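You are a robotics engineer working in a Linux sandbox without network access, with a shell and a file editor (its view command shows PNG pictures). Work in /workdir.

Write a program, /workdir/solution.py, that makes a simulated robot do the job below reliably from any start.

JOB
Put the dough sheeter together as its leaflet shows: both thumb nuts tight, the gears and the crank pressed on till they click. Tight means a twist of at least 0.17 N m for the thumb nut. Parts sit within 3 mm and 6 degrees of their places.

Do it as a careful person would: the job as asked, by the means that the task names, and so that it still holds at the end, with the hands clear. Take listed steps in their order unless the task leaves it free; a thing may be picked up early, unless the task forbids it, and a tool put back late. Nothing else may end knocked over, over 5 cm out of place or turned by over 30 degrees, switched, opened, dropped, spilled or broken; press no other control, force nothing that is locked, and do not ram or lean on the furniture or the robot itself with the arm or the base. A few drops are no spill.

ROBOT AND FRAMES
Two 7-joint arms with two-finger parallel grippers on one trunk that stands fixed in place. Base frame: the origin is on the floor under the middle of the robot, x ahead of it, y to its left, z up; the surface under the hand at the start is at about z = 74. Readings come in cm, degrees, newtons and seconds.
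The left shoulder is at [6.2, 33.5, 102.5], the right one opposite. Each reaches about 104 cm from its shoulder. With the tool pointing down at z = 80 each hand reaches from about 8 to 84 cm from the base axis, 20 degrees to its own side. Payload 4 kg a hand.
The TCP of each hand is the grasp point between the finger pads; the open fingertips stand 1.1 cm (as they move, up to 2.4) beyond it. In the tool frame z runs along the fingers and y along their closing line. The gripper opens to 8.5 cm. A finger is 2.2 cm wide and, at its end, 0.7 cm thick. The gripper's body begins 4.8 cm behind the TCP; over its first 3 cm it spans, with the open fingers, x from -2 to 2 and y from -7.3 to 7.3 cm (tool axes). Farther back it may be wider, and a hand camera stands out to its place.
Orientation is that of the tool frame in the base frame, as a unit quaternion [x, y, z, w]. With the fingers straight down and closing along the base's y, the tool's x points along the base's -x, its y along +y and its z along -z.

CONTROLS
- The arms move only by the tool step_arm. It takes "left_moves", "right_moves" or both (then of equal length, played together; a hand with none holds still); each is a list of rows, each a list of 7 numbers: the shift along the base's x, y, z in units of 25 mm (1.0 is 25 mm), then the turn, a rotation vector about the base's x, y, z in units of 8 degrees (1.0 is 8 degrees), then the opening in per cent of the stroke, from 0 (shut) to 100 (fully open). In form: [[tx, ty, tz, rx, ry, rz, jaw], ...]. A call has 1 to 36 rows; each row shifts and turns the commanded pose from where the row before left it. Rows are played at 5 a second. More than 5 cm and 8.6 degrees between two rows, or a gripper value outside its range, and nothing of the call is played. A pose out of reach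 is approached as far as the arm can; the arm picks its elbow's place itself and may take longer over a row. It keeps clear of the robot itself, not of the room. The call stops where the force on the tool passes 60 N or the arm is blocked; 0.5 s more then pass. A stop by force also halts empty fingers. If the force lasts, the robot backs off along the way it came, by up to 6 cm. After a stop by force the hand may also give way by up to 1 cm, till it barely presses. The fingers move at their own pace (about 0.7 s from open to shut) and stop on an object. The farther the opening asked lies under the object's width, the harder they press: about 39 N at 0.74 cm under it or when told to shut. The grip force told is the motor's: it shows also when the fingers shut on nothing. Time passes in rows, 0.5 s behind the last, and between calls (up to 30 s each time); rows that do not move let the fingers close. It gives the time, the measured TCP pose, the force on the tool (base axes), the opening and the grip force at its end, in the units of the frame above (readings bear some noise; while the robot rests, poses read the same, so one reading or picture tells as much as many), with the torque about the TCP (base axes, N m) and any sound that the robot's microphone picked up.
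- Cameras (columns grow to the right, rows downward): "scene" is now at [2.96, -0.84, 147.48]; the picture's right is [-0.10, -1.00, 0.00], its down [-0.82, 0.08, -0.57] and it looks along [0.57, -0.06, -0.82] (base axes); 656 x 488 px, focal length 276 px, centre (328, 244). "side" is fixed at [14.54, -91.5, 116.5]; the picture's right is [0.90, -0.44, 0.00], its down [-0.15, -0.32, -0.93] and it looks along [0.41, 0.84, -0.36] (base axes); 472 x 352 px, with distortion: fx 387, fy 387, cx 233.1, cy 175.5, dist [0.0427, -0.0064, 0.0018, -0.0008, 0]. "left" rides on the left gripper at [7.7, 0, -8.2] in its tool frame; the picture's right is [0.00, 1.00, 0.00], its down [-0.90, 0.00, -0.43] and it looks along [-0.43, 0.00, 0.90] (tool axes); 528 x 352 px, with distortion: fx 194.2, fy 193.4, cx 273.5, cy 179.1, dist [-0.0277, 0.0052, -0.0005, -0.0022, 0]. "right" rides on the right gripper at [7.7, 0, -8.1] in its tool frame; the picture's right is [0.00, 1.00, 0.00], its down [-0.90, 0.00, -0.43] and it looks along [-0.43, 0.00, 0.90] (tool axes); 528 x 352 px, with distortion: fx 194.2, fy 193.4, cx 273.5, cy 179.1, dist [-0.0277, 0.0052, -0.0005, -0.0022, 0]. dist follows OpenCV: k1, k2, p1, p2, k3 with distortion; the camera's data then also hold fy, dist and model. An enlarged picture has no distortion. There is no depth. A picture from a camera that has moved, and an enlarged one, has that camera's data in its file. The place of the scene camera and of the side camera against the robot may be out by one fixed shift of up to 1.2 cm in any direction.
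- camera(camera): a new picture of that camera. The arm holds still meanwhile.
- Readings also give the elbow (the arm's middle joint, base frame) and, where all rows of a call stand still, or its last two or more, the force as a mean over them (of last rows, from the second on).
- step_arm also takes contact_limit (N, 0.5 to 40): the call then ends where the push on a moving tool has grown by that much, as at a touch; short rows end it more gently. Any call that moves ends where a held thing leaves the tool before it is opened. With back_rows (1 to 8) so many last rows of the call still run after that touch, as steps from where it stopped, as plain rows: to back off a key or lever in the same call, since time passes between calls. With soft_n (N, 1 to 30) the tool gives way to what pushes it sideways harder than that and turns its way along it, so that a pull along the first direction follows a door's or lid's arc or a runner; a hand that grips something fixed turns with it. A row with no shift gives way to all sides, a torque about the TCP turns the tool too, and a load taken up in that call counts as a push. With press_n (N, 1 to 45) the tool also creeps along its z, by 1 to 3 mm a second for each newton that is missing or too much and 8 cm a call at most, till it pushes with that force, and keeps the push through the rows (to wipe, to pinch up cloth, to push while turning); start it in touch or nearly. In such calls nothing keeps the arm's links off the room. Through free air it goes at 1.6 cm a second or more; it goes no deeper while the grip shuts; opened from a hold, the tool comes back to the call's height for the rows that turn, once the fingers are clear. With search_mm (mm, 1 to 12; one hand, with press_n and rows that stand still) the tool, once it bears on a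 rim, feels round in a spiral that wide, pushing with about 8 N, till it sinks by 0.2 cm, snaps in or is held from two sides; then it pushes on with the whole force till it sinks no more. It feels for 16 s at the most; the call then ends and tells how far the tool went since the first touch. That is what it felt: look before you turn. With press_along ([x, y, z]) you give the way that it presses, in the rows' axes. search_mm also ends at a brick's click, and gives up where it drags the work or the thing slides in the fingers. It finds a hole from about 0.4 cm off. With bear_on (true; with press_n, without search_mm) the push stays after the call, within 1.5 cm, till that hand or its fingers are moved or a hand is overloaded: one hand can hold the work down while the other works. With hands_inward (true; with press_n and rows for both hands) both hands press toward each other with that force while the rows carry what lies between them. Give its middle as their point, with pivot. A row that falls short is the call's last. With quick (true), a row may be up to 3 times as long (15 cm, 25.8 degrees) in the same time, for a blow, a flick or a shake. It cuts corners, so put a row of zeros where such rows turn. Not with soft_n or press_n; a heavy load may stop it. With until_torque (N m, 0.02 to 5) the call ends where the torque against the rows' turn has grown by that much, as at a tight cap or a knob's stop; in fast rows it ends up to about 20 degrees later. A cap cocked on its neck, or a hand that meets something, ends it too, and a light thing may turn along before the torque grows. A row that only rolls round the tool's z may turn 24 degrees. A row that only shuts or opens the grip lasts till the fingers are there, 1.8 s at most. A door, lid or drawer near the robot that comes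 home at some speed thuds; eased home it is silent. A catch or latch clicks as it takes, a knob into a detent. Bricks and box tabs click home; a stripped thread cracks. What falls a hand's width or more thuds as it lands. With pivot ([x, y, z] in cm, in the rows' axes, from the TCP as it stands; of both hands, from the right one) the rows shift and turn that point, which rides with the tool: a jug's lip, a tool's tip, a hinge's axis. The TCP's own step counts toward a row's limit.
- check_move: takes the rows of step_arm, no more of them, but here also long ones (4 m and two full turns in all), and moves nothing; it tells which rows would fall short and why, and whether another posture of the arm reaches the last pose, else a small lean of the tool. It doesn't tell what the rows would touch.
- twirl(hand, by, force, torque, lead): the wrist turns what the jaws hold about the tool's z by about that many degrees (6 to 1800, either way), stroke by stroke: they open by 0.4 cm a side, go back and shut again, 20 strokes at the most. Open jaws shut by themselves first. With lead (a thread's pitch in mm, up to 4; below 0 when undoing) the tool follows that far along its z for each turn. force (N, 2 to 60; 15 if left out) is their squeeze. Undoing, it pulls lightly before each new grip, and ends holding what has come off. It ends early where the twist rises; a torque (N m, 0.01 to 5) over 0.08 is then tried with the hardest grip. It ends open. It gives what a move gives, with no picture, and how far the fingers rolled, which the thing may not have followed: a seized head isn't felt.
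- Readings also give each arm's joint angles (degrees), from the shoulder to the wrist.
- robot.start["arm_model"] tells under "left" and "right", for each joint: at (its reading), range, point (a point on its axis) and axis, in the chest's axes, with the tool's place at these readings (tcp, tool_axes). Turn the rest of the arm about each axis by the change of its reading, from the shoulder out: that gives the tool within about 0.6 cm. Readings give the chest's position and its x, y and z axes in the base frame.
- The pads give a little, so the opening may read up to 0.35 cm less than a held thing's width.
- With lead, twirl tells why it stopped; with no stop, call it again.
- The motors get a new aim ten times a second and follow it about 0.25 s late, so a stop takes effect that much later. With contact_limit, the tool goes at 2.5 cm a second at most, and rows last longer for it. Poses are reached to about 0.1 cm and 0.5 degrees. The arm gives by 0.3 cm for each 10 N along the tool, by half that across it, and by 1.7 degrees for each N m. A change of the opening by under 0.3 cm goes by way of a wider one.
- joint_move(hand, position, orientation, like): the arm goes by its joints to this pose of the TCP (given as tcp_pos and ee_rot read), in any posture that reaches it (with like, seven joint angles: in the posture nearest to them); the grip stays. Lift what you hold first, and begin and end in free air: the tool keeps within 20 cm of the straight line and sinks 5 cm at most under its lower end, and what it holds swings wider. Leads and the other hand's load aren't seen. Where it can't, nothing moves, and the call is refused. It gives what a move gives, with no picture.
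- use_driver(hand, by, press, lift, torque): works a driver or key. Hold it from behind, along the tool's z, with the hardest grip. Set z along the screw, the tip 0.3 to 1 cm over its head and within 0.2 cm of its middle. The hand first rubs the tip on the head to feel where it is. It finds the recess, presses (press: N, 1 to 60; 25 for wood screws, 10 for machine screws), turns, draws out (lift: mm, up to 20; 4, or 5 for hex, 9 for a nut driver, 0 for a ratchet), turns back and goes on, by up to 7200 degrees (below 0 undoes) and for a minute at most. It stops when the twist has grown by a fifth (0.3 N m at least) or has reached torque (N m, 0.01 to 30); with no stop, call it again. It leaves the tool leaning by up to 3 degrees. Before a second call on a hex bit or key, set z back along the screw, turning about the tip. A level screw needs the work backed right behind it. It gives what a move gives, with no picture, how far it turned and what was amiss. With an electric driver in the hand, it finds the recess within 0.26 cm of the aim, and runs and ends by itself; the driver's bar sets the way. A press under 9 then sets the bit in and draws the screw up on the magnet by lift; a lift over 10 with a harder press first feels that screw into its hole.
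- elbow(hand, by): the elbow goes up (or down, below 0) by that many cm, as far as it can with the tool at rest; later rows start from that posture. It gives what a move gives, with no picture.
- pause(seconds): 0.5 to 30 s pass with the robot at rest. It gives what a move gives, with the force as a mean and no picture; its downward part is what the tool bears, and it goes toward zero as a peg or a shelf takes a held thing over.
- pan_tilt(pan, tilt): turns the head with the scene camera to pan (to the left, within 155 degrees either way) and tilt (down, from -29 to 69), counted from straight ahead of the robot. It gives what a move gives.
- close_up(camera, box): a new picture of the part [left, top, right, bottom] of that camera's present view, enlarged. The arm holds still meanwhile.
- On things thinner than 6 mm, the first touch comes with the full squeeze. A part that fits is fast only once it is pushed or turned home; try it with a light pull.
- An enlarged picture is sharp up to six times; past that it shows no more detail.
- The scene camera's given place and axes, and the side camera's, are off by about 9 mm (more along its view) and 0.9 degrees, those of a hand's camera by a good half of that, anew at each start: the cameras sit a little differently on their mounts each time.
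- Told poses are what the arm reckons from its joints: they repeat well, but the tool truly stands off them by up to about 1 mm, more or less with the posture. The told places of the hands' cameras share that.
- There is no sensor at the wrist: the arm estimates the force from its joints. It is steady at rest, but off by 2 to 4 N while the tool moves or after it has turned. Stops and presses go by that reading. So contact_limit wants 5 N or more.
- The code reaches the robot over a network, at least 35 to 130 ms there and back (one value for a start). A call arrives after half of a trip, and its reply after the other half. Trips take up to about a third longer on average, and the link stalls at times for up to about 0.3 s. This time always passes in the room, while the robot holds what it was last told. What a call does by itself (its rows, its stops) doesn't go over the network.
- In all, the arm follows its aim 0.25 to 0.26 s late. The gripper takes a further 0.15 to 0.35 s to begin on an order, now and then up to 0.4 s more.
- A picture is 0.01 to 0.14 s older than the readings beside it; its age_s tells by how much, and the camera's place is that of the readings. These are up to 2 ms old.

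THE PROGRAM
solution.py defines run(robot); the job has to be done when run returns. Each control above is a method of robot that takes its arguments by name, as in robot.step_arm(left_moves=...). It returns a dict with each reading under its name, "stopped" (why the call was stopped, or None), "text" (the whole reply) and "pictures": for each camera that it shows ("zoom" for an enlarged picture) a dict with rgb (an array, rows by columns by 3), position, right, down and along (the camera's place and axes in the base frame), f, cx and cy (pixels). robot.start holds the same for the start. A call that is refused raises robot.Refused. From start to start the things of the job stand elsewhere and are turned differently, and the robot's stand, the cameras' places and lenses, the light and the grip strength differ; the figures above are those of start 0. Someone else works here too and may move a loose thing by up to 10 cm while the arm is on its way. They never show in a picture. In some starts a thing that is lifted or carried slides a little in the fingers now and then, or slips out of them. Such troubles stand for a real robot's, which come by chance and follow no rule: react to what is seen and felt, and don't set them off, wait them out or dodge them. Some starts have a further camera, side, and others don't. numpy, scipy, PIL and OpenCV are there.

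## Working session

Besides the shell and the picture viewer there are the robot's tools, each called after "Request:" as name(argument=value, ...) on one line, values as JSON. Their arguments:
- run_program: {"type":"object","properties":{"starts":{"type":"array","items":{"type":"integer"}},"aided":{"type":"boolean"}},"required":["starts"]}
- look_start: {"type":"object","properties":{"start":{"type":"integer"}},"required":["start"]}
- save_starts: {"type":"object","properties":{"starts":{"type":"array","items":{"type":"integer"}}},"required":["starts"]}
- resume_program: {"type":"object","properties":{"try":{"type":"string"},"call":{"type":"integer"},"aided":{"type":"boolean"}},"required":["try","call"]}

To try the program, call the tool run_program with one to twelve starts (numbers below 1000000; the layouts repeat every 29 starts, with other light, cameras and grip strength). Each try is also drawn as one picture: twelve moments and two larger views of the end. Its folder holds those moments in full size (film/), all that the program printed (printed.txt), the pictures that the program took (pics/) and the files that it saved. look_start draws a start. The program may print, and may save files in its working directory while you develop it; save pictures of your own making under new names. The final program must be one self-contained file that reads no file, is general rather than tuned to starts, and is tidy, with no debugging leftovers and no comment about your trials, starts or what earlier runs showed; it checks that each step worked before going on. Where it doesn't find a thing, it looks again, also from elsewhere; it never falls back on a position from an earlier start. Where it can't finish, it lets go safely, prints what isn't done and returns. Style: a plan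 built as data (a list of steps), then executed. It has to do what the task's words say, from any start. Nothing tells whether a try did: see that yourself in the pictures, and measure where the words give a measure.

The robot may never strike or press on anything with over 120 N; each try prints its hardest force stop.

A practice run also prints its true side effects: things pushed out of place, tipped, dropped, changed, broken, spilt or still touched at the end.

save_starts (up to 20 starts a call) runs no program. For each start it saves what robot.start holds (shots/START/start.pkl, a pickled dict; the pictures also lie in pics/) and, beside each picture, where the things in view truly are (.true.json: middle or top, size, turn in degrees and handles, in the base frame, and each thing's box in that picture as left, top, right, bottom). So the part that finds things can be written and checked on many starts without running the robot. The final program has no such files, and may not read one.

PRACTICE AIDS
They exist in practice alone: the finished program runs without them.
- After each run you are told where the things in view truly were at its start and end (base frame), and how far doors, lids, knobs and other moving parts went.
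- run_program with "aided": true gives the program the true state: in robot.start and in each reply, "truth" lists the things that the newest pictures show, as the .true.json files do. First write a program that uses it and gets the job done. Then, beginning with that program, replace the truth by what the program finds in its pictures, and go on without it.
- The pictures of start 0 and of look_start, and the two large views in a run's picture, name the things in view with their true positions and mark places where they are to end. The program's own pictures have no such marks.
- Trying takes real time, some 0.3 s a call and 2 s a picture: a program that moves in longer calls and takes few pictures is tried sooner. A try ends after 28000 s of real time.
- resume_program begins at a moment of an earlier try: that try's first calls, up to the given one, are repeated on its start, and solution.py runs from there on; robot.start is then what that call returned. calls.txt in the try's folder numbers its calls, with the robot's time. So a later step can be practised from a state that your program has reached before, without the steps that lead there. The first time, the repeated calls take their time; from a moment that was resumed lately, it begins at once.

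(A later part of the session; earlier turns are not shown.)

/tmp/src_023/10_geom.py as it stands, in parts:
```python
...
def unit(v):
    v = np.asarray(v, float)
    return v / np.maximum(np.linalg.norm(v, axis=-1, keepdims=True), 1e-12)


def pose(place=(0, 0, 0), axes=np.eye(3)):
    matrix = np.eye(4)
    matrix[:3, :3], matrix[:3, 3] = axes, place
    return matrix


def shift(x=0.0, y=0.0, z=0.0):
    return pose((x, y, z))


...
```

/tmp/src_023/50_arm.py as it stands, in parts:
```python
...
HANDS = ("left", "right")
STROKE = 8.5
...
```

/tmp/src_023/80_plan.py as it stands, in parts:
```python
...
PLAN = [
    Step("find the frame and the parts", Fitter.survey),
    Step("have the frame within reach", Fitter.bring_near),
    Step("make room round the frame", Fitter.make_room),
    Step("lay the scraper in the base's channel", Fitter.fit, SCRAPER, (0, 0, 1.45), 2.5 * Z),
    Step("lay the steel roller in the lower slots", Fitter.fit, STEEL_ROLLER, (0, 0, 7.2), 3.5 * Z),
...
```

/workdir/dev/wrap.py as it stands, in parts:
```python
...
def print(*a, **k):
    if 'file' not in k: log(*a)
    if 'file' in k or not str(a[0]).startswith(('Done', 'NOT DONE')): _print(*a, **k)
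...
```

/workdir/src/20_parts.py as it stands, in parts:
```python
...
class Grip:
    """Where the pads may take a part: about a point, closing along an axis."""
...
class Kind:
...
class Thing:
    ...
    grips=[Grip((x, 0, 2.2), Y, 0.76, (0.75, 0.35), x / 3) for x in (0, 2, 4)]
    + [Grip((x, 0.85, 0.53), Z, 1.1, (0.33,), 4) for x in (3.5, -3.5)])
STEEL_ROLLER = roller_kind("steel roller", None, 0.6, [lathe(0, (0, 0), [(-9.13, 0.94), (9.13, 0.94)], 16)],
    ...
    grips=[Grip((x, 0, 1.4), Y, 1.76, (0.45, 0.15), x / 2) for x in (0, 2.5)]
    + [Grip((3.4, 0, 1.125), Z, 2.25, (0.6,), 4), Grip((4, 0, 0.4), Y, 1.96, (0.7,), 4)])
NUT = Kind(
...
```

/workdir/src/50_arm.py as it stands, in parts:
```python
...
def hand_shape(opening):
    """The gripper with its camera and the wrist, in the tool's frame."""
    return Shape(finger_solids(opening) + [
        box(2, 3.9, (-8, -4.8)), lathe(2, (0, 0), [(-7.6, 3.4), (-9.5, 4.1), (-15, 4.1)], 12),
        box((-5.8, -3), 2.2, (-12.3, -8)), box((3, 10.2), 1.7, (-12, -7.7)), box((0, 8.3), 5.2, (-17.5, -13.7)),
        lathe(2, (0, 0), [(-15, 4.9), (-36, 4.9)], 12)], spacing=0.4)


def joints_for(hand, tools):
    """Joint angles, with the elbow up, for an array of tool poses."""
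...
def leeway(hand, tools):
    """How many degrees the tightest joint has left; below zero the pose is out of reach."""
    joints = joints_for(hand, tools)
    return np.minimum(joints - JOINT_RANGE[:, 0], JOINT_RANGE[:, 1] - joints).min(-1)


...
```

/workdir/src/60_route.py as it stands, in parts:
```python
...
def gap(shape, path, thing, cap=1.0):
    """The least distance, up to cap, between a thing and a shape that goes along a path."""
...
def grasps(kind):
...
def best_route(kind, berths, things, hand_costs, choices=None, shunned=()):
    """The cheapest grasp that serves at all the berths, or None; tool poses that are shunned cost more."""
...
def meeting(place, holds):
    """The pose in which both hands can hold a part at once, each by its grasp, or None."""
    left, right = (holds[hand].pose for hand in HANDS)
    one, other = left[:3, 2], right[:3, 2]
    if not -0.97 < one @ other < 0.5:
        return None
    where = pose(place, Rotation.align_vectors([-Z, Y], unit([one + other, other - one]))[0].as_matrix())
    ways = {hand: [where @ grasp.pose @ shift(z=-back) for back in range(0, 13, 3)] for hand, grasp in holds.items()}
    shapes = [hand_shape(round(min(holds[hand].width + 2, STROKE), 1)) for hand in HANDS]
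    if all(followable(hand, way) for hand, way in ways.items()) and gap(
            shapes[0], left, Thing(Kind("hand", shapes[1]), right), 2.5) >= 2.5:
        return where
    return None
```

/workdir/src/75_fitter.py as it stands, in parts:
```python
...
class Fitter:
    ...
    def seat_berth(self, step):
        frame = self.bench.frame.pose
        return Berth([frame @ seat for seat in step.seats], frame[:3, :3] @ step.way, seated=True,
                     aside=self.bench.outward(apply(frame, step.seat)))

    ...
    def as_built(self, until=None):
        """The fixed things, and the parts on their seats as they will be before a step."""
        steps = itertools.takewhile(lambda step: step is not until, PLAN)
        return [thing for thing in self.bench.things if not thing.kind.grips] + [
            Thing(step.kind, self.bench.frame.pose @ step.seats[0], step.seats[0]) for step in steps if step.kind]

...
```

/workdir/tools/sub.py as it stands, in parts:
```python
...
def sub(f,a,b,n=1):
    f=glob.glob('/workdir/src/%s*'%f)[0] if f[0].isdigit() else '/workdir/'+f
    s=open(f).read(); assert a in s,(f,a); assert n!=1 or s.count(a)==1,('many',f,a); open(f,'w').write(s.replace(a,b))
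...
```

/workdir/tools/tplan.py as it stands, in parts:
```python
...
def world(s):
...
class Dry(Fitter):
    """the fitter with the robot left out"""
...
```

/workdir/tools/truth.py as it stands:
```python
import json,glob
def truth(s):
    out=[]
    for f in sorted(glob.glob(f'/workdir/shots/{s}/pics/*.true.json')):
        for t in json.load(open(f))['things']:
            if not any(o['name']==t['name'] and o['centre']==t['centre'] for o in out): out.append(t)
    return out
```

```bash
cd /workdir && cat src/40_find.py; cat tools/dv.py; ls tools; ls
```

```text
# ---------------------------------------------------------------------------
# Searching a picture for a thing
# ---------------------------------------------------------------------------

DIRECTIONS = 8


def colour_masks(view):
    """Masks by colour name, with the picture's commonest tone taken as grey."""
    rgb = cv2.GaussianBlur(view.rgb, (0, 0), 1).astype(np.float32) + 4
    r, g, b = np.moveaxis(rgb / np.median(rgb[::4, ::4], (0, 1)), 2, 0)
    dark = (r < 0.65) & (g < 0.65) & (b < 0.75)
    return {"red": (r > 2.1 * g) & (b > 0.62 * g),
            "green": (g > 1.4 * r) & (g > 1.2 * b),
            "teal": (g > 1.4 * r) & (g < 1.2 * b) & (b < 1.35 * g),
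            "blue": (b > 1.8 * r) & (b > 1.35 * g),
            "yellow": (r > 1.5 * b) & (g > 1.2 * b) & (r > 0.9 * g),
            "black": dark & (r < 1.6 * b) & (g < 1.3 * r) & (b < 1.6 * r),
            "cream": (g > 1.1) | (g > 1.12 * b) & (r > 0.9 * g) & (r < 1.3 * g),
            None: np.ones(r.shape, bool)}


def edge_maps(view):
    """How plainly an edge runs through each pixel, for each direction."""
    dx, dy = (cv2.Sobel(view.smooth, -1, *way, scale=1 / 8) for way in ((1, 0), (0, 1)))
    xx, yy, xy = (cv2.blur(np.einsum("ijk,ijk->ij", a, b), (3, 3))
                  for a, b in ((dx, dx), (dy, dy), (dx, dy)))
    power = np.hypot(xx - yy, 2 * xy) + 1e-6
    strength = 255 * power / (power + 7.0 ** 2)
    angles = np.arange(DIRECTIONS, dtype=np.float32) * 2 * np.pi / DIRECTIONS
    agreement = (((xx - yy) * np.cos(a) + 2 * xy * np.sin(a)) / power for a in angles)
    return [(strength * np.clip(2.5 * a - 1.3, 0, 1)).astype(np.uint8) for a in agreement]


def resting(kind, up):
    """The pose in which a thing lies on the plane z = 0 with its direction up on top."""
    tipped = pose(axes=Rotation.align_vectors([Z], [unit(up)])[0].as_matrix())
    lowest = apply(tipped, kind.shape.vertices)[:, 2].min()
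    return shift(*-apply(tipped, kind.shape.middle)[:2], -lowest) @ tipped


def flattened(kind, where):
    """The nearest pose in which the thing can lie still, and whether that is its usual way."""
    ups = np.array([[symmetry[:3, :3] @ unit(up) for symmetry in kind.symmetries] for up in kind.ups])
    way, which = np.unravel_index((ups @ where[2, :3]).argmax(), ups.shape[:2])
    tip = Rotation.align_vectors([Z], [where[:3, :3] @ ups[way, which]])[0].as_rotvec(degrees=True)
    return turn_about(apply(where, kind.shape.middle), tip) @ where, way == 0


def turned_over(kind, where):
    """Other ways of lying on the same spot, a quarter or a half turn away."""
    for axis, angle in itertools.product((X, Y, Z), (90, 180, 270)):
        turned = where @ turn_about(kind.shape.middle, angle * axis)
        if distance(turned, flattened(kind, turned)[0])[1] < 5:
            yield shift(z=lowest(kind.shape, where) - lowest(kind.shape, turned)) @ turned


def yaws(kind, up, step):
    """The turns about the vertical that make a difference to a thing lying that way."""
    swing = kind.swing / sum(unit(up) @ s[:3, :3] @ unit(up) > 0.999 for s in kind.symmetries)
    return [turn(Z * a) for a in np.linspace(-swing / 2, swing / 2, math.ceil(swing / step), False)]


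def slack(shape):
    """How coarsely a shape is looked for."""
    return max(0.25, 0.14 * shape.radius ** 0.5)


@functools.cache
def paint_marks(kind):
    """Points spread through the coloured part of a thing."""
    painted = Shape([], bulk=kind.shape.solids[:kind.painted])
    points = np.random.default_rng(0).uniform(*painted.corners[[0, -1]], (20000, 3))
    return points[painted.clearance(points, 0.1) < -0.08][:24]


@functools.cache
def sketch(shape, eye):
    """A few of the edge points that show from about there."""
    which = shape.edges_seen(np.array(eye))
    return which[np.linspace(0, len(which) - 1, 50 + 2 * len(shape.solids)).astype(int)]


def best_first(entries):
    return sorted(entries, key=lambda entry: -entry[0])


class Search:
    """Finds things in one view, given the things that are known to be there."""

    def __init__(self, view):
        self.view, self.masks, self.edges = view, colour_masks(view), edge_maps(view)

    def tint_map(self, kind, known):
        """Where the thing's colour shows; it counts less where a known thing accounts for it."""
        weights = np.ones(self.masks[None].shape, np.float32)
        for thing in known:
            if kind.colour in (None, thing.kind.colour):
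                for solid in thing.kind.shape.solids[:thing.kind.painted]:
                    corners = self.view.pixels(apply(thing.pose, solid)).round().astype(np.int32)
                    cv2.fillConvexPoly(weights, cv2.convexHull(corners), 0.6)
        return weights * self.masks[kind.colour]

    def widened(self, pixels):
        """The edge maps with each edge spread by so many pixels, and how much they are shrunk."""
        shrink = max(1, int(pixels / 1.5))
        disc = cv2.getStructuringElement(cv2.MORPH_ELLIPSE, (2 * round(0.8 * pixels) + 1,) * 2)
        maps = np.array([cv2.GaussianBlur(cv2.dilate(layer, disc)[::shrink, ::shrink], (0, 0),
                                          0.5 * pixels / shrink) for layer in self.edges])
        maps[:, [0, -1]] = 0
        return maps, shrink

    def slide(self, maps, layers, points, offsets, shrink=1):
        """The maps' mean under the points, for each shift of them."""
        projection = (self.view.projection / [[shrink], [shrink], [1]]).astype(np.float32)
        start = (points @ projection[:, :3].T + projection[:, 3]).astype(np.float32)
        moves = (offsets @ projection[:, :3].T).astype(np.float32)
        u, v, depth = (np.add.outer(moves[:, k], start[:, k]) for k in range(3))
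        rows = np.clip(v / depth, 0, maps.shape[1] - 1) + np.float32(layers * maps.shape[1])
        return cv2.remap(maps.reshape(-1, maps.shape[2]), u / depth, rows, cv2.INTER_NEAREST).mean(1)

    def guesses(self, kind, tints, screens, low, high, levels):
        """Slide the thing's outline over the region in each way it can lie; best poses first."""
        view, shape, eye = self.view, kind.shape, self.view.pose[:3, 3]
        away = np.linalg.norm(np.r_[(low + high) / 2, TABLE] - eye)
        maps, shrink = self.widened(slack(shape) * view.focal / away)
        counts = np.ceil((high - low) / min(40 * slack(shape), away / 3)).astype(int)
        cells = grid(*[np.linspace(a, b, 2 * n + 1)[1::2] for a, b, n in zip(low, high, counts)],
                     TABLE + np.array(levels))
        offsets = grid(*[np.arange(-side / 2, side / 2, 1.4 * slack(shape))
                         for side in (high - low) / counts], [0])
        found, marks, coarse = [], paint_marks(kind)[:12], 2.0 ** round(math.log2(away / 7))
        for up, cell in itertools.product(kind.ups, cells):
            rest = resting(kind, up)
            middle = cell + apply(rest, marks)[:, 2].mean() * Z
            if self.slide(tints[None], 0, middle[None], 1.4 * offsets).sum() < 5:
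                continue
            free = offsets[~screened(eye, middle + offsets, screens)]
            for yaw in yaws(kind, up, np.degrees(2.2 * slack(shape) / shape.radius)) if len(free) else ():
                where = pose(cell) @ yaw @ rest
                tint = self.slide(tints[None], 0, apply(where, marks), free)
                places, tint = free[tint > 0.55], tint[tint > 0.55]
                if len(places):
                    which = sketch(shape, tuple(np.round(apply(inverse(where), eye) / coarse) * coarse))
                    points = apply(where, shape.points[which])
                    ends = view.pixels(np.array([points, points + shape.pieces[which] @ where[:3, :3].T]))
                    across = np.arctan2(*((ends[1] - ends[0]) * [1, -1]).T)
                    layers = np.round(across / np.pi * DIRECTIONS) % DIRECTIONS
                    merits = tint * self.slide(maps, layers, points, places, shrink)
                    found.append((merits.max(), pose(places[merits.argmax()]) @ where))
        return [where for _, where in best_first(found)]

    def judge(self, kind, where, tints, screens):
        """Fit a guess to the picture; gives its merit and its fitted pose."""
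        view, shape = self.view, kind.shape
        middle = apply(where, shape.middle)
        belief = Belief(pose(middle), (2, 2, slack(shape), 1, 1, 15))
        sighting = Sighting(view, shape, [belief, Belief(pose(-middle) @ where)], screens)
        share = fit([sighting], [belief], (1.6 * slack(shape), 0.8 * slack(shape), 0.12))
        if kind.grips:
            share -= 0.1 * sighting.unexplained() / max(sighting.lengths.sum(), 1)
        marks = apply(sighting.placed(), paint_marks(kind))
        shown = ~screened(view.pose[:3, 3], marks, sighting.screens) & view.contains(view.pixels(marks))
        tint = self.slide(tints[None], 0, marks[shown], np.zeros((1, 3)))[0] if shown.any() else 0
        return share * min(1, tint + 0.15) ** 2 * min(1, shown.mean() + 0.3), sighting.placed()

    def find(self, kind, known, low, high, count=1, levels=(0,)):
        """The likeliest places of so many more things of a kind, as (merit, pose), best first."""
        tints = self.tint_map(kind, known)
        screens = [(thing.kind.shape, thing.pose, 0.03) for thing in known]
        judged, tried = [], []
        for where in self.guesses(kind, tints, screens + self.view.screens,
                                  np.array(low), np.array(high), levels):
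            middle = apply(where, kind.shape.middle)
            alike = [up @ where[2, :3] > 0.99 for place, up in tried
                     if np.linalg.norm(place - middle) < 1 + kind.shape.radius / 2]
            if sum(alike) < 4:
                tried.append((middle, where[2, :3]))
                judged.append(self.judge(kind, where, tints, screens))
            if len(judged) >= 6 + (3 + 3 * len(kind.ups)) * count:
                break
        for _, where in best_first(judged)[:count + 1] if kind.swing == 360 else ():
            for pivot in (where[:3, 3], apply(where, kind.shape.middle)):
                judged.append(self.judge(kind, turn_about(pivot, 180 * Z) @ where, tints, screens))
        for _, where in best_first(judged)[:count] if len(kind.ups) > 1 else ():
            judged += [self.judge(kind, other, tints, screens) for other in turned_over(kind, where)]
        for (_, where), way in itertools.product(best_first(judged)[:count], (X, -X, Y, -Y)):
            judged.append(self.judge(kind, pose(2.5 * slack(kind.shape) * way) @ where, tints, screens))
        for thing in known:
            for home in HOMES.get((kind, thing.kind), ()):
                merit, where = self.judge(kind, thing.pose @ home, tints, screens)
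                judged.append((merit + 0.2 * (merit > 0.1), where))
        found = []
        for merit, where in best_first(judged):
            others = known + [Thing(kind, other) for _, other in found]
            if len(found) < count and borne(Thing(kind, where), known) and not any(
                    overlap(Thing(kind, where), other) for other in others):
                found.append((merit, where))
        return found


def footing(shape, where, others):
    """How far a shape is from resting on the table or on other things; below zero it would lie in them."""
    return min([lowest(shape, where) - TABLE] + [gap(shape, where, other, 2.0) for other in others])


def borne(thing, others):
    """Whether a thing can lie there, if need be on something low that has not been seen."""
    height = lowest(thing.kind.shape, thing.pose) - TABLE
    return height > -1.5 and (height < 3.6 or footing(thing.kind.shape, thing.pose, others) < 0.9)


def overlap(one, other):
    """Whether two things are taken to be where both can't be."""
    if one.kind is other.kind and np.linalg.norm(one.middle - other.middle) < one.kind.shape.radius / 2:
        return True
    marks = apply(inverse(other.pose) @ one.pose, paint_marks(one.kind))
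    return (other.kind.shape.clearance(marks, 0.1) < 0).mean() > 0.25
"""offline access to the dev build: from dv import *; b,v,a,k,tr=case('020_9',54)"""
import os; os.environ['OMP_NUM_THREADS']=os.environ['OPENBLAS_NUM_THREADS']='1'
import glob,sys,pickle,time
sys.path.insert(0,'/workdir/tools')
for _f in sorted(glob.glob('/workdir/src/*.py'))+['/workdir/dev/wrap.py']: exec(compile(open(_f).read(),_f,'exec'))
from ortho import pack
cv2.setNumThreads(1)
print=_print
load=_load; err=_err; truth_now=_truth; where_is=_where; KIND=_K
def rundir(r): return sorted(glob.glob('/workdir/runs/'+r.replace('_','_start')))[-1]
def case(r,n):
    c=_load(glob.glob(rundir(r)+'/dbg/%03d_*.pkl'%n)[0]); _truth['now']=c[-1] or []; return c
def state(r,n): return _load(rundir(r)+'/dbg/state%d.pkl'%n)
ba.py
build.py
core.py
dv.py
fit_frame.py
fit_gear.py
fit_more.py
fit_parts.py
hv.py
hyp.py
hyp2.py
kv.py
l
log.sh
mont.py
mosaic.py
ortho.py
ov.py
pfit.py
show.py
showfound.py
sub.py
tdrop.py
tfind.py
tplan.py
treg.py
truth.py
data
dev
pics
runs
shots
solution.py
src
start0
tools
view
```

```bash
cd /workdir && cat tools/tplan.py; cat dev/wrap.py; cat tools/sub.py; cat tools/l
```

```text
import sys; sys.path.insert(0,'/workdir/tools')
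import dv
from dv import *
from truth import truth
TN=dv._TN
def world(s):
    T=truth(s); W=[Thing(KIND[n],w) for n,w in pickle.load(open('/workdir/data/found%d.pkl'%s,'rb'))]
    for k in KINDS:
        tt=[t for t in T if t['name']==TN.get(k.name,k.name) and k is not CRANK]
        for t in tt:
            c=[w for w in W if w.kind is k and np.linalg.norm(w.middle-t['centre'])<4]
            if c: c[0].pose=pose(t['centre']-c[0].middle)@c[0].pose; c[0].ok=1
            else: w=Thing(k,pose(t['centre'])@turn(Z*t['yaw'])@pose(-k.shape.middle)); w.ok=1; W.append(w); c=[w]
            if t['tilt']==0 and k not in(BLACK_GEAR,BRASS_GEAR): c[0].pose=pose(t['centre'])@turn(Z*heading(c[0].pose[:,0]))@pose(-k.shape.middle)
        if len(tt)==k.count: W=[w for w in W if w.kind is not k or hasattr(w,'ok')]
    for w in W:
        if not hasattr(w,'ok') and w.kind is not FRAME:
            f=flattened(w.kind,w.pose)[0]; ray=np.array([3,0,147])-w.middle; w.pose=pose(ray/ray[2]*(TABLE-lowest(w.kind.shape,f)))@f
    B=Bench(); B.place_frame(W[0].pose); B.things+=W[1:]; B.ground=[w.middle[:2] for w in W]
    return B
class Dry(Fitter):
    """the fitter with the robot left out"""
    def __init__(s,B): s.bench=B; s.hand=type('H',(),dict(name='left',held=None))(); s.out=[]; s.shunned=[]
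    def push_frame(s,p): s.out.append('push%s'%p[[0,1,5]].astype(int)); s.bench.place_frame(s.bench.frame.pose@nudge(p))
    def hand_over(s,g):
        h=s.hand; w=meeting(s.bench.aloft,{h.name:h.grasp,OTHER[h.name]:g}); s.out.append('[over %s%.0f tilt %.0f x %.1f %.1f]'%(h.name[0],s.last.cost,dv._tilt(w@g.pose),h.grasp.pose[0,3],g.pose[0,3])); h.name=OTHER[h.name]
        s.last=best_route(h.held.kind,[s.seat_berth(s.step)],s.bench.others(h.held),{h.name:0},[g])
    def fit(s,st): s.step=st; Fitter.fit(s,st)
    def inspect(s,t,name=None): t.studied=True
    def pick(s,t,r):
        h=s.hand; h.name,h.held,h.grasp,h.hold=r.hand,t,r.grasp,inverse(r.grasp.pose); s.last=r; return True
    def set_down(s,spots=()):
        t=s.hand.held; t.pose=spots[0]; s.hand.held=None; s.out.append('[%s %s%.0f>%.0f,%.0f%s]'%(t.kind.name.split()[-1],s.last.hand[0],s.last.cost,*t.middle[:2],'' if flattened(t.kind,t.pose)[1] else ' TIPPED'))
    def bring_home(s,step):
        t=s.hand.held; t.seat=inverse(s.bench.frame.pose)@s.last.visits[0].pose; s.bench.place_frame(s.bench.frame.pose); s.hand.held=None; s.out.append('%s%.0f'%(s.last.hand[0],s.last.cost))
def one(s):
    F=Dry(world(s)); t0=time.time(); B=F.bench
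    try:
        F.bring_near(None); F.out.append('%.0fs'%(time.time()-t0))
        for st in PLAN[2:]:
            if st.action is Fitter.screw: F.out.append('.' if F.reaches(st) else '!TURN')
            elif st.action in (Fitter.fit,Fitter.make_room): getattr(F,st.action.__name__)(st)
    except Setback as e: F.out.append('!! %s'%e)
    print('%2d'%s,' '.join(F.out),'%.0fs'%(time.time()-t0),flush=True)
if __name__=='__main__':
    import multiprocessing as mp
    with mp.Pool(2) as p: p.map(one,[int(a) for a in sys.argv[1:]] or range(29),1)
# ---- development wrapper: logs, overlays, saved state ----
import pickle, time, os, traceback, io
np.set_printoptions(precision=2, suppress=True, linewidth=200)
_G = globals(); _log = None; _F = None; _n = [0]; _truth = {}
_TN = {'frame': 'sheeter frame', 'scraper': 'roller scraper', 'crank': 'crank handle'}
def log(*a):
    if _log: print('%6.1f' % _F.link.readings['time'], *a, file=_log, flush=True)
_K = {k.name: k for k in KINDS + [FRAME]}
class _P(pickle.Pickler):
    def persistent_id(s, o):
        if isinstance(o, Kind): return ('kind', o.name)
        if isinstance(o, type) and _G.get(o.__name__) is o and o.__module__ == Kind.__module__: return ('class', o.__name__)
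        if _F and o is _F.link.robot: return ('robot', 0)
class _U(pickle.Unpickler):
    robot = None
    def persistent_load(s, p): return _K[p[1]] if p[0] == 'kind' else _G[p[1]] if p[0] == 'class' else s.robot
def _dump(o, f): _P(open(f, 'wb')).dump(o)
def _load(f, robot=None):
    u = _U(open(f, 'rb')); u.robot = robot; return u.load()
def _vget(s): return {k: v for k, v in s.__dict__.items() if k not in ('smooth', 'edge_pixels')}
def _vset(s, d):
    View.__init__(s, dict(rgb=d['rgb'], f=1, cx=0, cy=0), None, None); s.__dict__.update(d)
View.__getstate__, View.__setstate__ = _vget, _vset
def _err(thing):
    c = [t for t in _truth.get('now', []) if t['name'] == _TN.get(thing.kind.name, thing.kind.name)]
    if not c: return ''
    m = apply(thing.pose, (3.95, 5, 0)) if thing.kind is CRANK else thing.middle
    t = min(c, key=lambda t: np.linalg.norm(m - t['centre']))
    return 'ERR %s tilt %s' % (m - t['centre'], t['tilt'])
def _where(thing):
    w = thing.pose
    return '%s yaw %.1f up %s low %.2f' % (thing.middle, heading(w[:, 0]), w[2, :3], lowest(thing.kind.shape, w) - TABLE)
def overlay(view, bench, things, label):
    im = view.rgb[:, :, ::-1].copy(); sc = max(1, 700 / im.shape[1]); im = cv2.resize(im, None, fx=sc, fy=sc, interpolation=cv2.INTER_CUBIC); sh = []
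    for t in things:
        s = Sighting(view, t.kind.shape, [Belief(t.pose)], bench.screens(t)); s.search(0.12); m = s.matches(0.05)[1]
        sh.append((m @ s.lengths, s.lengths.sum()))
        for p, k in zip(s.pixels, m):
            cv2.circle(im, tuple(int(a) for a in np.round(((p + .5) * sc - .5) * 16)), 12, (0, 255, 0) if k > 0.25 else (255, 0, 255), -1, cv2.LINE_AA, 4)
    a, b = np.sum(sh, 0) if sh else (0, 0)
    cv2.putText(im, '%s %.2f' % (label, a / max(b, 1)), (5, 18), 0, 0.6, (255, 0, 0), 2)
    return im, '%.2f/%.0f' % (a / max(b, 1), b)
def _watch(name):
    inner = getattr(Bench, name)
    def outer(self, view, *a, **k):
        if not _log: return inner(self, view, *a, **k)
        _n[0] += 1; n = _n[0]; t0 = time.process_time()
        _dump((self, view, a, k, _truth.get('now')), 'dbg/%03d_%s.pkl' % (n, name))
        before = self.frame.pose if name == 'track_frame' else a[0].hold if name == 'track_hold' else a[0].pose
        r = inner(self, view, *a, **k); dt = time.process_time() - t0
        t = self.frame if name == 'track_frame' else a[0].held if name == 'track_hold' else a[0]
        im, sh = overlay(view, self, self.machine if t is self.frame else [t], '%d %s %s' % (n, name, t.kind.name))
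        cv2.imwrite('dbg/%03d_%s.jpg' % (n, name), im)
        d = difference(inverse(a[0].hold), inverse(before)) if name == 'track_hold' else difference(before, t.pose)
        log('  #%d %s %s %s d%s' % (n, name, t.kind.name, sh, d), np.array(r) if name == 'seat_miss' else _where(t) if name in ('settle', 'study') else '', _err(t), '%.1fs' % dt)
        return r
    setattr(Bench, name, outer)
for _m in ('track_frame', 'track_hold', 'settle', 'study', 'seat_miss'): _watch(_m)
_add = Bench.add_found
def _add2(self, search, kind, *a, **k):
    n0 = len(self.things); t0 = time.process_time()
    if _log and not hasattr(search, 'n'):
        _n[0] += 1; search.n = _n[0]; _dump((self, search.view, (kind,) + a, k, _truth.get('now')), 'dbg/%03d_add_found.pkl' % search.n)
    r = _add(self, search, kind, *a, **k)
    if _log:
        log('  #%d found %s' % (search.n, kind.name), *['%s %s' % (t.middle, _err(t)) for t in self.things[n0:]], '%.1fs' % (time.process_time() - t0))
        if kind is KINDS[-1] or self.missed or len(self.machine) > 1: cv2.imwrite('dbg/%03d_add_found.jpg' % search.n, overlay(search.view, self, self.things, '%d seek %s' % (search.n, kind.name))[0])
    return r
Bench.add_found = _add2
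_ff = Bench.find_frame
def _ff2(self, search, *a):
    if _log: _n[0] += 1; _dump((self, search.view, a, {}, _truth.get('now')), 'dbg/%03d_find_frame.pkl' % _n[0])
    r = _ff(self, search, *a)
    if _log:
        im, sh = overlay(search.view, self, self.machine, '%d frame' % _n[0]); cv2.imwrite('dbg/%03d_find_frame.jpg' % _n[0], im); log('  #%d find_frame' % _n[0], r, sh, _err(self.frame) if r else '')
    return r
Bench.find_frame = _ff2
_call = Link.call
def _call2(self, control, **a):
    try: r = _call(self, control, **a)
    except Setback as e: log('    REFUSED', str(e)[:150], a.get('position')); raise
    self.count = getattr(self, 'count', 0) + 1
    if 'truth' in r and control in ('close_up', 'camera'):
        old = _truth.get('now', []) if _truth.get('n') == self.count - 1 else []
        _truth.update(now=old + r['truth'], n=self.count)
    h = a.get('hand') or ('left' if 'left_moves' in a else 'right' if 'right_moves' in a else None)
    opts = {k: v for k, v in a.items() if k in ('contact_limit', 'press_n', 'search_mm', 'until_torque', 'by', 'soft_n')}
    if h and (r['stopped'] or r.get('heard') or set(opts) - {'contact_limit'}):
        log('    c%d' % self.count, control, h, opts, r[h + '_tcp_pos'], 'F', r[h + '_wrist_force'], 'T', r[h + '_torque'], 'w', r[h + '_grip_width'], (r['stopped'] or '').split('; the commanded')[0][:150], r.get('heard') or '', r.get('fingers rolled', ''))
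        if 'search_mm' in a and _G.get('VERBOSE'): log(r['text'])
    return r
Link.call = _call2
def _trace(cls, name, after):
    inner = getattr(cls, name)
    def outer(self, *a, **k):
        t0 = time.process_time(); r = None
        try:
            r = inner(self, *a, **k); return r
        finally:
            if _log: log(' ', name, after(self, r, *a), '%.1fs' % (time.process_time() - t0))
    setattr(cls, name, outer)
def _tilt(t): return np.degrees(np.arccos(np.clip(-t[2, 2], -1, 1)))
_trace(Fitter, 'route', lambda s, r, t, *a: t.kind.name + (' %s cost %.1f w %.1f tilts %s open %s %s' % (r.hand, r.cost, r.grasp.width, [round(_tilt(v.empty[0])) for v in r.visits], [v.opening for v in r.visits], [b.kind.name for b in r.blockers] or '') if r else ' NONE'))
_trace(Fitter, 'pick', lambda s, r, t, *a: '%s %s w %.2f' % (t.kind.name, r, s.hand.width))
_trace(Fitter, 'set_down', lambda s, r, *a: str(s.hand.tool[:3, 3]))
_trace(Fitter, 'calibrate', lambda s, r, n: '%s %s frame %s %s' % (n, difference(CAMERA_MOUNT, s.hands[n].mount.pose), _where(s.bench.frame), _err(s.bench.frame)))
_trace(Fitter, 'feel_home', lambda s, r, goal, *a: 'tool-goal in frame %s rot %s' % (s.bench.frame.pose[:3, :3].T @ (s.hand.tool - goal)[:3, 3], s.bench.frame.pose[:3, :3].T @ turn_of(s.hand.tool @ inverse(goal))))
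_trace(Fitter, 'tip_merit', lambda s, r, t, w: '%.2f %s' % (r or 0, _err(Thing(t.kind, w))))
_trace(Fitter, 'needed_pushes', lambda s, r: str(r[0]))
_trace(Fitter, 'push_frame', lambda s, r, p: '%s -> %s' % (p, _where(s.bench.frame)))
_trace(Fitter, 'hand_over', lambda s, r, g: 'w %.2f' % s.hand.width)
_print = print
def print(*a, **k):
    if 'file' not in k: log(*a)
    if 'file' in k or not str(a[0]).startswith(('Done', 'NOT DONE')): _print(*a, **k)
def run(robot):
    global _log, _F
    os.makedirs('dbg', exist_ok=True); _log = open('log.txt', 'w'); first = 0; t0 = time.time(); c0 = time.process_time()
    if _G.get('RESUME'):
        first = RESUME[1]; _F = _load('/workdir/runs/%s/dbg/state%d.pkl' % RESUME, robot)
    else: _F = Fitter(robot)
    ok = True
    try:
        for i, step in list(enumerate(PLAN))[first:_G.get('LAST', 99) + 1]:
            _dump(_F, 'dbg/state%d.pkl' % i); log('STEP %d call %d real %.0f cpu %.0f: %s' % (i, getattr(_F.link, 'count', 0), time.time() - t0, time.process_time() - c0, step.text))
            ok = _F.carry_out(step)
            if not ok: break
        _dump(_F, 'dbg/state%d.pkl' % (i + 1)); log('END call %d' % _F.link.count)
        if i == len(PLAN) - 1 or not ok: _F.stand_down()
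    except Exception:
        ok = False; print(traceback.format_exc()[-900:])
    print('ALL DONE' if ok else 'FAILED', 'step', i, 'sim %.0f real %.0f cpu %.0f' % (_F.link.readings['time'], time.time() - t0, time.process_time() - c0))
import glob
def sub(f,a,b,n=1):
    f=glob.glob('/workdir/src/%s*'%f)[0] if f[0].isdigit() else '/workdir/'+f
    s=open(f).read(); assert a in s,(f,a); assert n!=1 or s.count(a)==1,('many',f,a); open(f,'w').write(s.replace(a,b))
def cut(f,a,z,b):
    """replace from a up to (not including) z"""
    f=glob.glob('/workdir/src/%s*'%f)[0] if f[0].isdigit() else '/workdir/'+f
    s=open(f).read(); assert s.count(a)==1,(f,a,s.count(a)); i=s.index(a); j=s.index(z,i+len(a)) if z else len(s); open(f,'w').write(s[:i]+b+s[j:])
#!/bin/bash
# l RUN_START FROMSTEP TOSTEP [exclude-regex]
d=/workdir/runs/${1/_/_start}
grep -E '^ *[0-9]+\.[0-9] ' $d/log.txt | awk "/STEP $2 /{p=1} /STEP $(($3+1)) /{p=0} p" | grep -vE "time: |${4:-found|track_frame|find_frame| study | route }" | sed 's/the force on the tool changed by as much as was asked/TOUCH/; s/stopped in row//; s/ [0-9.]*s$//; s/  */ /g; s/ tilt [0-9]*$//; s/step_arm //; s/ (\(left\|right\) hand)//; s/up \[ *-*0\. -*0\. 1\. *\] //; s/\[ /[/g; s/\([^0-9]\)0\./\1./g' | cut -c1-220 | uniq
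```

```bash
cd /workdir && cat > /tmp/t1.py <<'E'
import sys; sys.path.insert(0,'/workdir/tools')
from tplan import *
B=world(3); F=Dry(B)
for i in (3,12):
    st=PLAN[i]; k=st.kind
    things=F.as_built(st)
    legs=[l for l in (best_route(k,[F.seat_berth(st)],things,{n:0},[g]) for n in HANDS for g in grasps(k)) if l]
    print(k.name,len(grasps(k)),len(legs))
    from collections import Counter
    print(Counter((round(g.pose[0,3]),round(g.width,2),tuple(np.round(g.pose[:3,2],1))) for g in grasps(k) if g.cost>3.5))
    for leg in sorted(legs,key=lambda l:l.cost)[:40:3]:
        giver=OTHER[leg.hand]
        firsts=[g for g in grasps(k) if meeting(B.aloft,{giver:g,leg.hand:leg.grasp}) is not None]
        print(leg.hand,'%.1f'%leg.cost,leg.grasp.pose[:3,3],leg.grasp.pose[:3,2],len(firsts),[(g.width,round(g.pose[0,3]),*np.round(g.pose[:3,2],1).tolist()) for g in firsts if g.cost>3.5][:5])
E
python3 /tmp/t1.py 2>&1 | sed 's/np.float64//g' | cut -c1-700
```

```text
scraper 40 6
Counter({(4, 1.1, ((0.0), (-1.0), (-0.0))): 2, (-4, 1.1, ((0.0), (-1.0), (-0.0))): 2})
right 1.2 [2.  0.  3.9] [ 0.  0. -1.] 0 []
left 2.1 [2.  0.  4.3] [ 0.  0. -1.] 0 []
tie bar 72 52
Counter({(3, 2.25, ((0.0), (-1.0), (-0.0))): 2, (3, 2.25, ((0.3), (-1.0), (-0.0))): 2, (2, 2.25, ((0.5), (-0.9), (-0.0))): 2, (2, 2.25, ((0.7), (-0.7), (-0.0))): 2, (2, 2.25, ((0.5), (0.9), (-0.0))): 2, (3, 2.25, ((0.3), (1.0), (-0.0))): 2, (3, 2.25, ((0.0), (1.0), (-0.0))): 2, (4, 2.25, ((-0.3), (1.0), (-0.0))): 2, (4, 2.25, ((-0.5), (0.9), (-0.0))): 2, (5, 2.25, ((-0.7), (0.7), (-0.0))): 2, (5, 2.25, ((-0.7), (-0.7), (-0.0))): 2, (4, 2.25, ((-0.5), (-0.9), (-0.0))): 2, (4, 2.25, ((-0.3), (-1.0), (-0.0))): 2, (4, 1.96, ((0.0), (0.0), (1.0))): 2, (4, 1.96, ((0.3), (0.0), (1.0))): 2, (3, 1.96, ((0.5), (0.0), (0.9))):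 2, (3, 1.96, ((0.7), (0.0), (0.7))): 2, (3, 1.96, ((0.5), (0.0), (-0.9))): 2
left 0.2 [-0.    0.    3.39] [ 0.  0. -1.] 0 []
left 1.0 [-0.    0.    3.69] [ 0.  0. -1.] 0 []
right 1.4 [-0.59  0.    3.61] [ 0.26  0.   -0.97] 0 []
left 1.4 [2.5  0.   3.39] [ 0.  0. -1.] 0 []
left 1.5 [0.59 0.   3.61] [-0.26  0.   -0.97] 0 []
right 1.5 [2.5  0.   3.39] [ 0.  0. -1.] 0 []
left 2.2 [2.5  0.   3.69] [ 0.  0. -1.] 0 []
right 2.6 [3.09 0.   3.61] [-0.26  0.   -0.97] 0 []
left 2.7 [1.91 0.   3.61] [ 0.26  0.   -0.97] 0 []
right 2.8 [1.91 0.   3.61] [ 0.26  0.   -0.97] 0 []
left 4.2 [4.   0.   2.14] [ 0.  0. -1.] 0 []
right 4.6 [4.45 0.   2.08] [-0.26  0.   -0.97] 0 []
left 4.6 [3.55 0.   2.08] [ 0.26  0.   -0.97] 0 []
right 4.7 [3.55 0.   2.08] [ 0.26  0.   -0.97] 0 []
```

```bash
cd /workdir && cat > /tmp/t1.py <<'E'
import sys; sys.path.insert(0,'/workdir/tools')
from tplan import *
B=world(3); F=Dry(B); print(B.aloft)
def dbg(place,holds):
    left, right = (holds[hand].pose for hand in HANDS)
    one, other = left[:3, 2], right[:3, 2]
    if not -0.97 < one @ other < 0.5: return None
    where = pose(place, Rotation.align_vectors([-Z, Y], unit([one + other, other - one]))[0].as_matrix())
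    ways = {hand: [where @ grasp.pose @ shift(z=-back) for back in range(0, 13, 3)] for hand, grasp in holds.items()}
    shapes = [hand_shape(round(min(holds[hand].width + 2, STROKE), 1)) for hand in HANDS]
    return [(h,leeway(h,w).min().round(),joints_for(h,w[0]).round()) for h,w in ways.items()], round(gap(shapes[0], left, Thing(Kind("hand", shapes[1]), right), 2.5),1)
for i in (3,):
    st=PLAN[i]; k=st.kind
    things=F.as_built(st)
    legs=[l for l in (best_route(k,[F.seat_berth(st)],things,{n:0},[g]) for n in HANDS for g in grasps(k)) if l]
    for leg in sorted(legs,key=lambda l:l.cost):
        giver=OTHER[leg.hand]
        print(leg.hand,'%.1f'%leg.cost,leg.grasp.pose[:3,3],leg.grasp.pose[:3,2],leg.grasp.pose[:3,0])
        for g in grasps(k):
            if g.cost>3.5: print('   ',g.pose[0,3],g.pose[:3,0],dbg(B.aloft,{giver:g,leg.hand:leg.grasp}))
E
python3 /tmp/t1.py 2>&1 | sed 's/np.float64//g; s/array//g' | cut -c1-700
```

```text
[ 40.35   0.   102.5 ]
right 1.2 [2.  0.  3.9] [ 0.  0. -1.] [-1.  0. -0.]
    3.5 [ 1.  0. -0.] ([('left', (35.0), ([ 14.,  16.,   0., 104., -53.,  60.,  14.])), ('right', (-1.0), ([  13.,   14.,    0.,  107.,  -53.,   60., -165.]))], (-0.3))
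    3.5 [-1. -0.  0.] ([('left', (-2.0), ([  14.,   16.,    0.,  104.,  -53.,   60., -166.])), ('right', (-1.0), ([  13.,   14.,    0.,  107.,  -53.,   60., -165.]))], (-0.3))
    -3.5 [ 1.  0. -0.] ([('left', (27.0), ([ 17.,   8.,   0., 115., -55.,  56.,  15.])), ('right', (-1.0), ([  13.,   14.,    0.,  107.,  -53.,   60., -165.]))], (1.6))
    -3.5 [-1. -0.  0.] ([('left', (-1.0), ([  17.,    8.,    0.,  115.,  -55.,   56., -165.])), ('right', (-1.0), ([  13.,   14.,    0.,  107.,  -53.,   60., -165.]))], (1.6))
left 1.3 [2.  0.  3.9] [ 0.  0. -1.] [-1.  0. -0.]
    3.5 [ 1.  0. -0.] ([('right', (-1.0), ([  17.,    8.,    0.,  115.,  -55.,   56., -165.])), ('left', (29.0), ([ 14.,   9.,   0., 113., -54.,  58.,  16.]))], (-0.3))
    3.5 [-1. -0.  0.] ([('right', (27.0), ([ 17.,   8.,   0., 115., -55.,  56.,  15.])), ('left', (29.0), ([ 14.,   9.,   0., 113., -54.,  58.,  16.]))], (-0.3))
    -3.5 [ 1.  0. -0.] ([('right', (-2.0), ([  14.,   16.,    0.,  104.,  -53.,   60., -166.])), ('left', (29.0), ([ 14.,   9.,   0., 113., -54.,  58.,  16.]))], (1.6))
    -3.5 [-1. -0.  0.] ([('right', (35.0), ([ 14.,  16.,   0., 104., -53.,  60.,  14.])), ('left', (29.0), ([ 14.,   9.,   0., 113., -54.,  58.,  16.]))], (1.6))
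right 2.0 [2.  0.  4.3] [ 0.  0. -1.] [-1.  0. -0.]
    3.5 [ 1.  0. -0.] ([('left', (35.0), ([ 14.,  16.,   0., 104., -53.,  60.,  14.])), ('right', (-1.0), ([  13.,   14.,    0.,  107.,  -52.,   61., -165.]))], (-0.3))
    3.5 [-1. -0.  0.] ([('left', (-2.0), ([  14.,   16.,    0.,  104.,  -53.,   60., -166.])), ('right', (-1.0), ([  13.,   14.,    0.,  107.,  -52.,   61., -165.]))], (-0.3))
    -3.5 [ 1.  0. -0.] ([('left', (27.0), ([ 17.,   8.,   0., 115., -55.,  56.,  15.])), ('right', (-1.0), ([  13.,   14.,    0.,  107.,  -52.,   61., -165.]))], (1.9))
    -3.5 [-1. -0.  0.] ([('left', (-1.0), ([  17.,    8.,    0.,  115.,  -55.,   56., -165.])), ('right', (-1.0), ([  13.,   14.,    0.,  107.,  -52.,   61., -165.]))], (1.9))
left 2.1 [2.  0.  4.3] [ 0.  0. -1.] [-1.  0. -0.]
    3.5 [ 1.  0. -0.] ([('right', (-1.0), ([  17.,    8.,    0.,  115.,  -55.,   56., -165.])), ('left', (29.0), ([ 14.,   9.,   0., 113., -53.,  59.,  16.]))], (-0.3))
    3.5 [-1. -0.  0.] ([('right', (27.0), ([ 17.,   8.,   0., 115., -55.,  56.,  15.])), ('left', (29.0), ([ 14.,   9.,   0., 113., -53.,  59.,  16.]))], (-0.3))
    -3.5 [ 1.  0. -0.] ([('right', (-2.0), ([  14.,   16.,    0.,  104.,  -53.,   60., -166.])), ('left', (29.0), ([ 14.,   9.,   0., 113., -53.,  59.,  16.]))], (1.9))
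    -3.5 [-1. -0.  0.] ([('right', (35.0), ([ 14.,  16.,   0., 104., -53.,  60.,  14.])), ('left', (29.0), ([ 14.,   9.,   0., 113., -53.,  59.,  16.]))], (1.9))
right 2.6 [1.46 0.   4.23] [ 0.26  0.   -0.97] [0.97 0.   0.26]
    3.5 [ 1.  0. -0.] ([('left', (35.0), ([ 13.,  17.,   0., 105., -53.,  59.,   1.])), ('right', (34.0), ([ 13.,  15.,   0., 106., -53.,  60.,  15.]))], (-0.3))
    3.5 [-1. -0.  0.] ([('left', (-12.0), ([  13.,   17.,    0.,  105.,  -53.,   59., -179.])), ('right', (34.0), ([ 13.,  15.,   0., 106., -53.,  60.,  15.]))], (-0.3))
    -3.5 [ 1.  0. -0.] ([('left', (28.0), ([ 18.,   8.,   0., 114., -54.,  56.,  -2.])), ('right', (34.0), ([ 13.,  15.,   0., 106., -53.,  60.,  15.]))], (1.2))
    -3.5 [-1. -0.  0.] ([('left', (-10.0), ([ 18.,   8.,   0., 114., -54.,  56., 178.])), ('right', (34.0), ([ 13.,  15.,   0., 106., -53.,  60.,  15.]))], (1.2))
left 2.7 [1.46 0.   4.23] [ 0.26  0.   -0.97] [0.97 0.   0.26]
    3.5 [ 1.  0. -0.] ([('right', (16.0), ([  16.,    8.,    0.,  116.,  -55.,   56., -148.])), ('left', (-0.0), ([  15.,    9.,    0.,  114.,  -54.,   58., -164.]))], (-0.3))
    3.5 [-1. -0.  0.] ([('right', (26.0), ([ 16.,   8.,   0., 116., -55.,  56.,  32.])), ('left', (-0.0), ([  15.,    9.,    0.,  114.,  -54.,   58., -164.]))], (-0.3))
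    -3.5 [ 1.  0. -0.] ([('right', (12.0), ([  15.,   16.,    0.,  104.,  -52.,   60., -152.])), ('left', (-0.0), ([  15.,    9.,    0.,  114.,  -54.,   58., -164.]))], (1.2))
    -3.5 [-1. -0.  0.] ([('right', (35.0), ([ 15.,  16.,   0., 104., -52.,  60.,  28.])), ('left', (-0.0), ([  15.,    9.,    0.,  114.,  -54.,   58., -164.]))], (1.2))
```

```bash
cd /workdir && cat > /tmp/e6.py <<'E'
import sys; sys.path.insert(0,'/workdir/tools')
from sub import *
sub('20','for x in (3.5, -3.5)])','for x in (4.5, -4.5)])')
sub('20','[Grip((3.4, 0, 1.125), Z, 2.25, (0.6,), 4), Grip((4, 0, 0.4), Y, 1.96, (0.7,), 4)])',
 '[Grip((-3.3, 0, 1.125), Z, 2.25, (0.6,), 4), Grip((-4, 0, 0.4), Y, 1.96, (0.7,), 4),\n       Grip((-6.5, 0, 0.39), Z, 0.78, (0.6,), 7), Grip((-7, 0, 0.4), Y, 1.96, (0.7, 0.2), 7)])')
sub('60','right), 2.5) >= 2.5:','right), 1.5) >= 1.5:')
E
python3 /tmp/e6.py; time python3 tools/tdrop.py 3 3 9 12
```

```text
(0, 3, 0) L4 scraper [0. 0. 1.]: l1 1s
(1, 3, 0) L9 scraper [0. 0. 1.]: l1 1s
(2, 3, 0) L3 scraper [0. 0. 1.]: l2 0s
(0, 3, 1) L13 scraper [ 0.   0.9 -0.3]: [over l5 tilt 45 x -4.5 1.5] r3 3s
(1, 3, 1) L21 scraper [ 0.   0.9 -0.3]: [over l5 tilt 45 x -4.5 1.5] r3 2s
(2, 3, 1) L14 scraper [ 0.   0.9 -0.3]: [over l5 tilt 45 x -4.5 1.5] r3 2s
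(0, 9, 0) L15 feed shelf [0. 0. 1.]: l3 2s
(1, 9, 0) L7 feed shelf [0. 0. 1.]: l3 2s
(2, 9, 0) L12 feed shelf [0. 0. 1.]: l3 1s
(0, 9, 1) L16 feed shelf [-0. -0. -1.]: [over l8 tilt 75 x 1.3 8.1] r2 9s
(1, 9, 1) L14 feed shelf [-0. -0. -1.]: [over r11 tilt 82 x 1.2 8.1] l2 9s
(2, 9, 1) L2 feed shelf [-0. -0. -1.]: [gear l4>42,36] [over r11 tilt 82 x 1.2 8.1] l2 57s
(0, 12, 0) L8 tie bar [0. 0. 1.]: l0 1s
(1, 12, 0) L15 tie bar [0. 0. 1.]: !! no grasp reaches the tie bar 8s
(2, 12, 0) L21 tie bar [0. 0. 1.]: l0 0s
(0, 12, 1) L7 tie bar [0. 1. 0.]: [over l8 tilt 45 x -6.5 -0.0] r0 6s
(1, 12, 1) L6 tie bar [0. 1. 0.]: [over l4 tilt 45 x -3.3 3.1] r3 9s
(2, 12, 1) L6 tie bar [0. 1. 0.]: [over l4 tilt 45 x -3.3 3.1] r3 9s
(0, 12, 2) L20 tie bar [-0. -0. -1.]: [bar l4>54,40 TIPPED] [bar l4>54,40 TIPPED] [bar l4>54,40 TIPPED] [bar l4>54,40 TIPPED] !! no grasp takes the tie bar to its seat 68s
(1, 12, 2) L18 tie bar [-0. -0. -1.]: !! no grasp reaches the tie bar 38s
(2, 12, 2) L4 tie bar [-0. -0. -1.]: [over l5 tilt 83 x -3.6 -0.0] r0 6s
real	1m59.256s
user	3m49.431s
sys	0m3.171s
```

```bash
cd /workdir && grep -H -E "left the tool|slipped|thud" runs/*/log.txt | grep -v "time: " | sed 's/runs\///; s/log.txt://; s/  */ /g; s/F \[.*\] w/w/' | cut -c1-200; ls runs
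```

```text
020_start9/ 256.6 c109 joint_move left {} [41.46, -5.82, 99.71] w 0.0 stopped (left hand): the held thing left the tool thud, thud 
020_start9/ 256.6 Setback (slide a bearing block in at the plain end): the bearing block slipped out of the fingers
020_start9/ 277.1 c124 step_arm left {} [31.54, -19.41, 88.23] w 0.0 stopped in row 8 (left hand): the held thing left the tool 
020_start9/ 277.1 Setback (slide a bearing block in at the plain end): the bearing block slipped out of the fingers
020_start9/ 446.0 c214 step_arm left {} [28.31, -36.28, 86.15] w 0.0 stopped in row 8 (left hand): the held thing left the tool 
020_start9/ 446.0 Setback (set a feed shelf on the pins of the other side): the feed shelf slipped out of the fingers
020_start9/ 547.4 c269 step_arm left {} [28.21, -3.78, 93.5] w 0.0 stopped in row 11 (left hand): the held thing left the tool 
020_start9/ 547.4 Setback (set a bearing cap on the plain end): the bearing cap slipped out of the fingers
021_start17/ 200.1 c72 step_arm left {} [61.3, 4.1, 78.53] w 0.0 stopped in row 13 (left hand): the held thing left the tool 
021_start17/ 249.3 c84 step_arm left {} [56.51, 0.27, 78.56] w 0.0 stopped in row 32 (left hand): the held thing left the tool 
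021_start17/ 292.8 c96 step_arm left {} [56.1, 1.98, 78.55] w 0.0 stopped in row 13 (left hand): the held thing left the tool 
021_start17/ 342.9 c108 step_arm left {} [55.56, 2.33, 78.53] w 0.0 stopped in row 14 (left hand): the held thing left the tool 
021_start9/ 425.9 c205 step_arm left {} [28.24, -36.21, 87.72] w 0.0 stopped in row 9 (left hand): the held thing left the tool 
021_start9/ 425.9 Setback (set a feed shelf on the pins of the other side): the feed shelf slipped out of the fingers
021_start9/ 532.2 c261 joint_move left {} [35.06, 0.83, 99.13] w 3.49 stopped (left hand): the held thing left the tool thud 
021_start9/ 532.2 Setback (set a bearing cap on the plain end): the bearing cap slipped out of the fingers
023_start0/ 392.6 c185 step_arm left {} [39.89, -28.59, 85.13] w 0.0 stopped in row 8 (left hand): the held thing left the tool 
023_start0/ 392.6 Setback (set a feed shelf on the pins of the studs' side): the feed shelf slipped out of the fingers
023_start0/ 578.0 c280 step_arm left {} [38.21, 27.77, 87.6] w 0.0 stopped in row 8 (left hand): the held thing left the tool 
023_start0/ 578.0 Setback (lay the tie bar over the studs): the tie bar slipped out of the fingers
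023_start17/ 140.1 c48 step_arm left {} [43.96, -8.88, 86.79] w 0.0 stopped in row 8 (left hand): the held thing left the tool thud 
023_start17/ 140.1 Setback (have the frame within reach): the bearing block slipped out of the fingers
023_start28/ 639.4 c267 joint_move left {} [41.81, -2.22, 100.25] w 0.0 stopped (left hand): the held thing left the tool thud 
023_start28/ 639.4 Setback (set a bearing cap on the gear end): the bearing cap slipped out of the fingers
023_start28/1209.1 c450 joint_move right {} [56.44, -10.81, 97.7] w 0.0 stopped (right hand): the held thing left the tool thud 
023_start28/1209.1 Setback (press the black gear on the blue roller): the black gear slipped out of the fingers
003_start0
004_start9
005_start9
006_start9
007_start9
008_start9
009_start9
010_start9
011_start9
012_start9
013_start9
014_start9
015_start0
015_start1
015_start10
015_start11
015_start2
015_start3
015_start4
015_start5
015_start6
015_start7
015_start8
015_start9
016_start12
016_start13
016_start14
016_start15
016_start16
016_start17
016_start18
016_start19
016_start20
016_start21
016_start22
016_start23
017_start24
017_start25
017_start26
017_start27
017_start28
018_start9
019_start9
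020_start3
020_start4
020_start7
020_start9
021_start0
021_start17
021_start3
021_start9
022_start3
023_start0
023_start10
023_start17
023_start28
```

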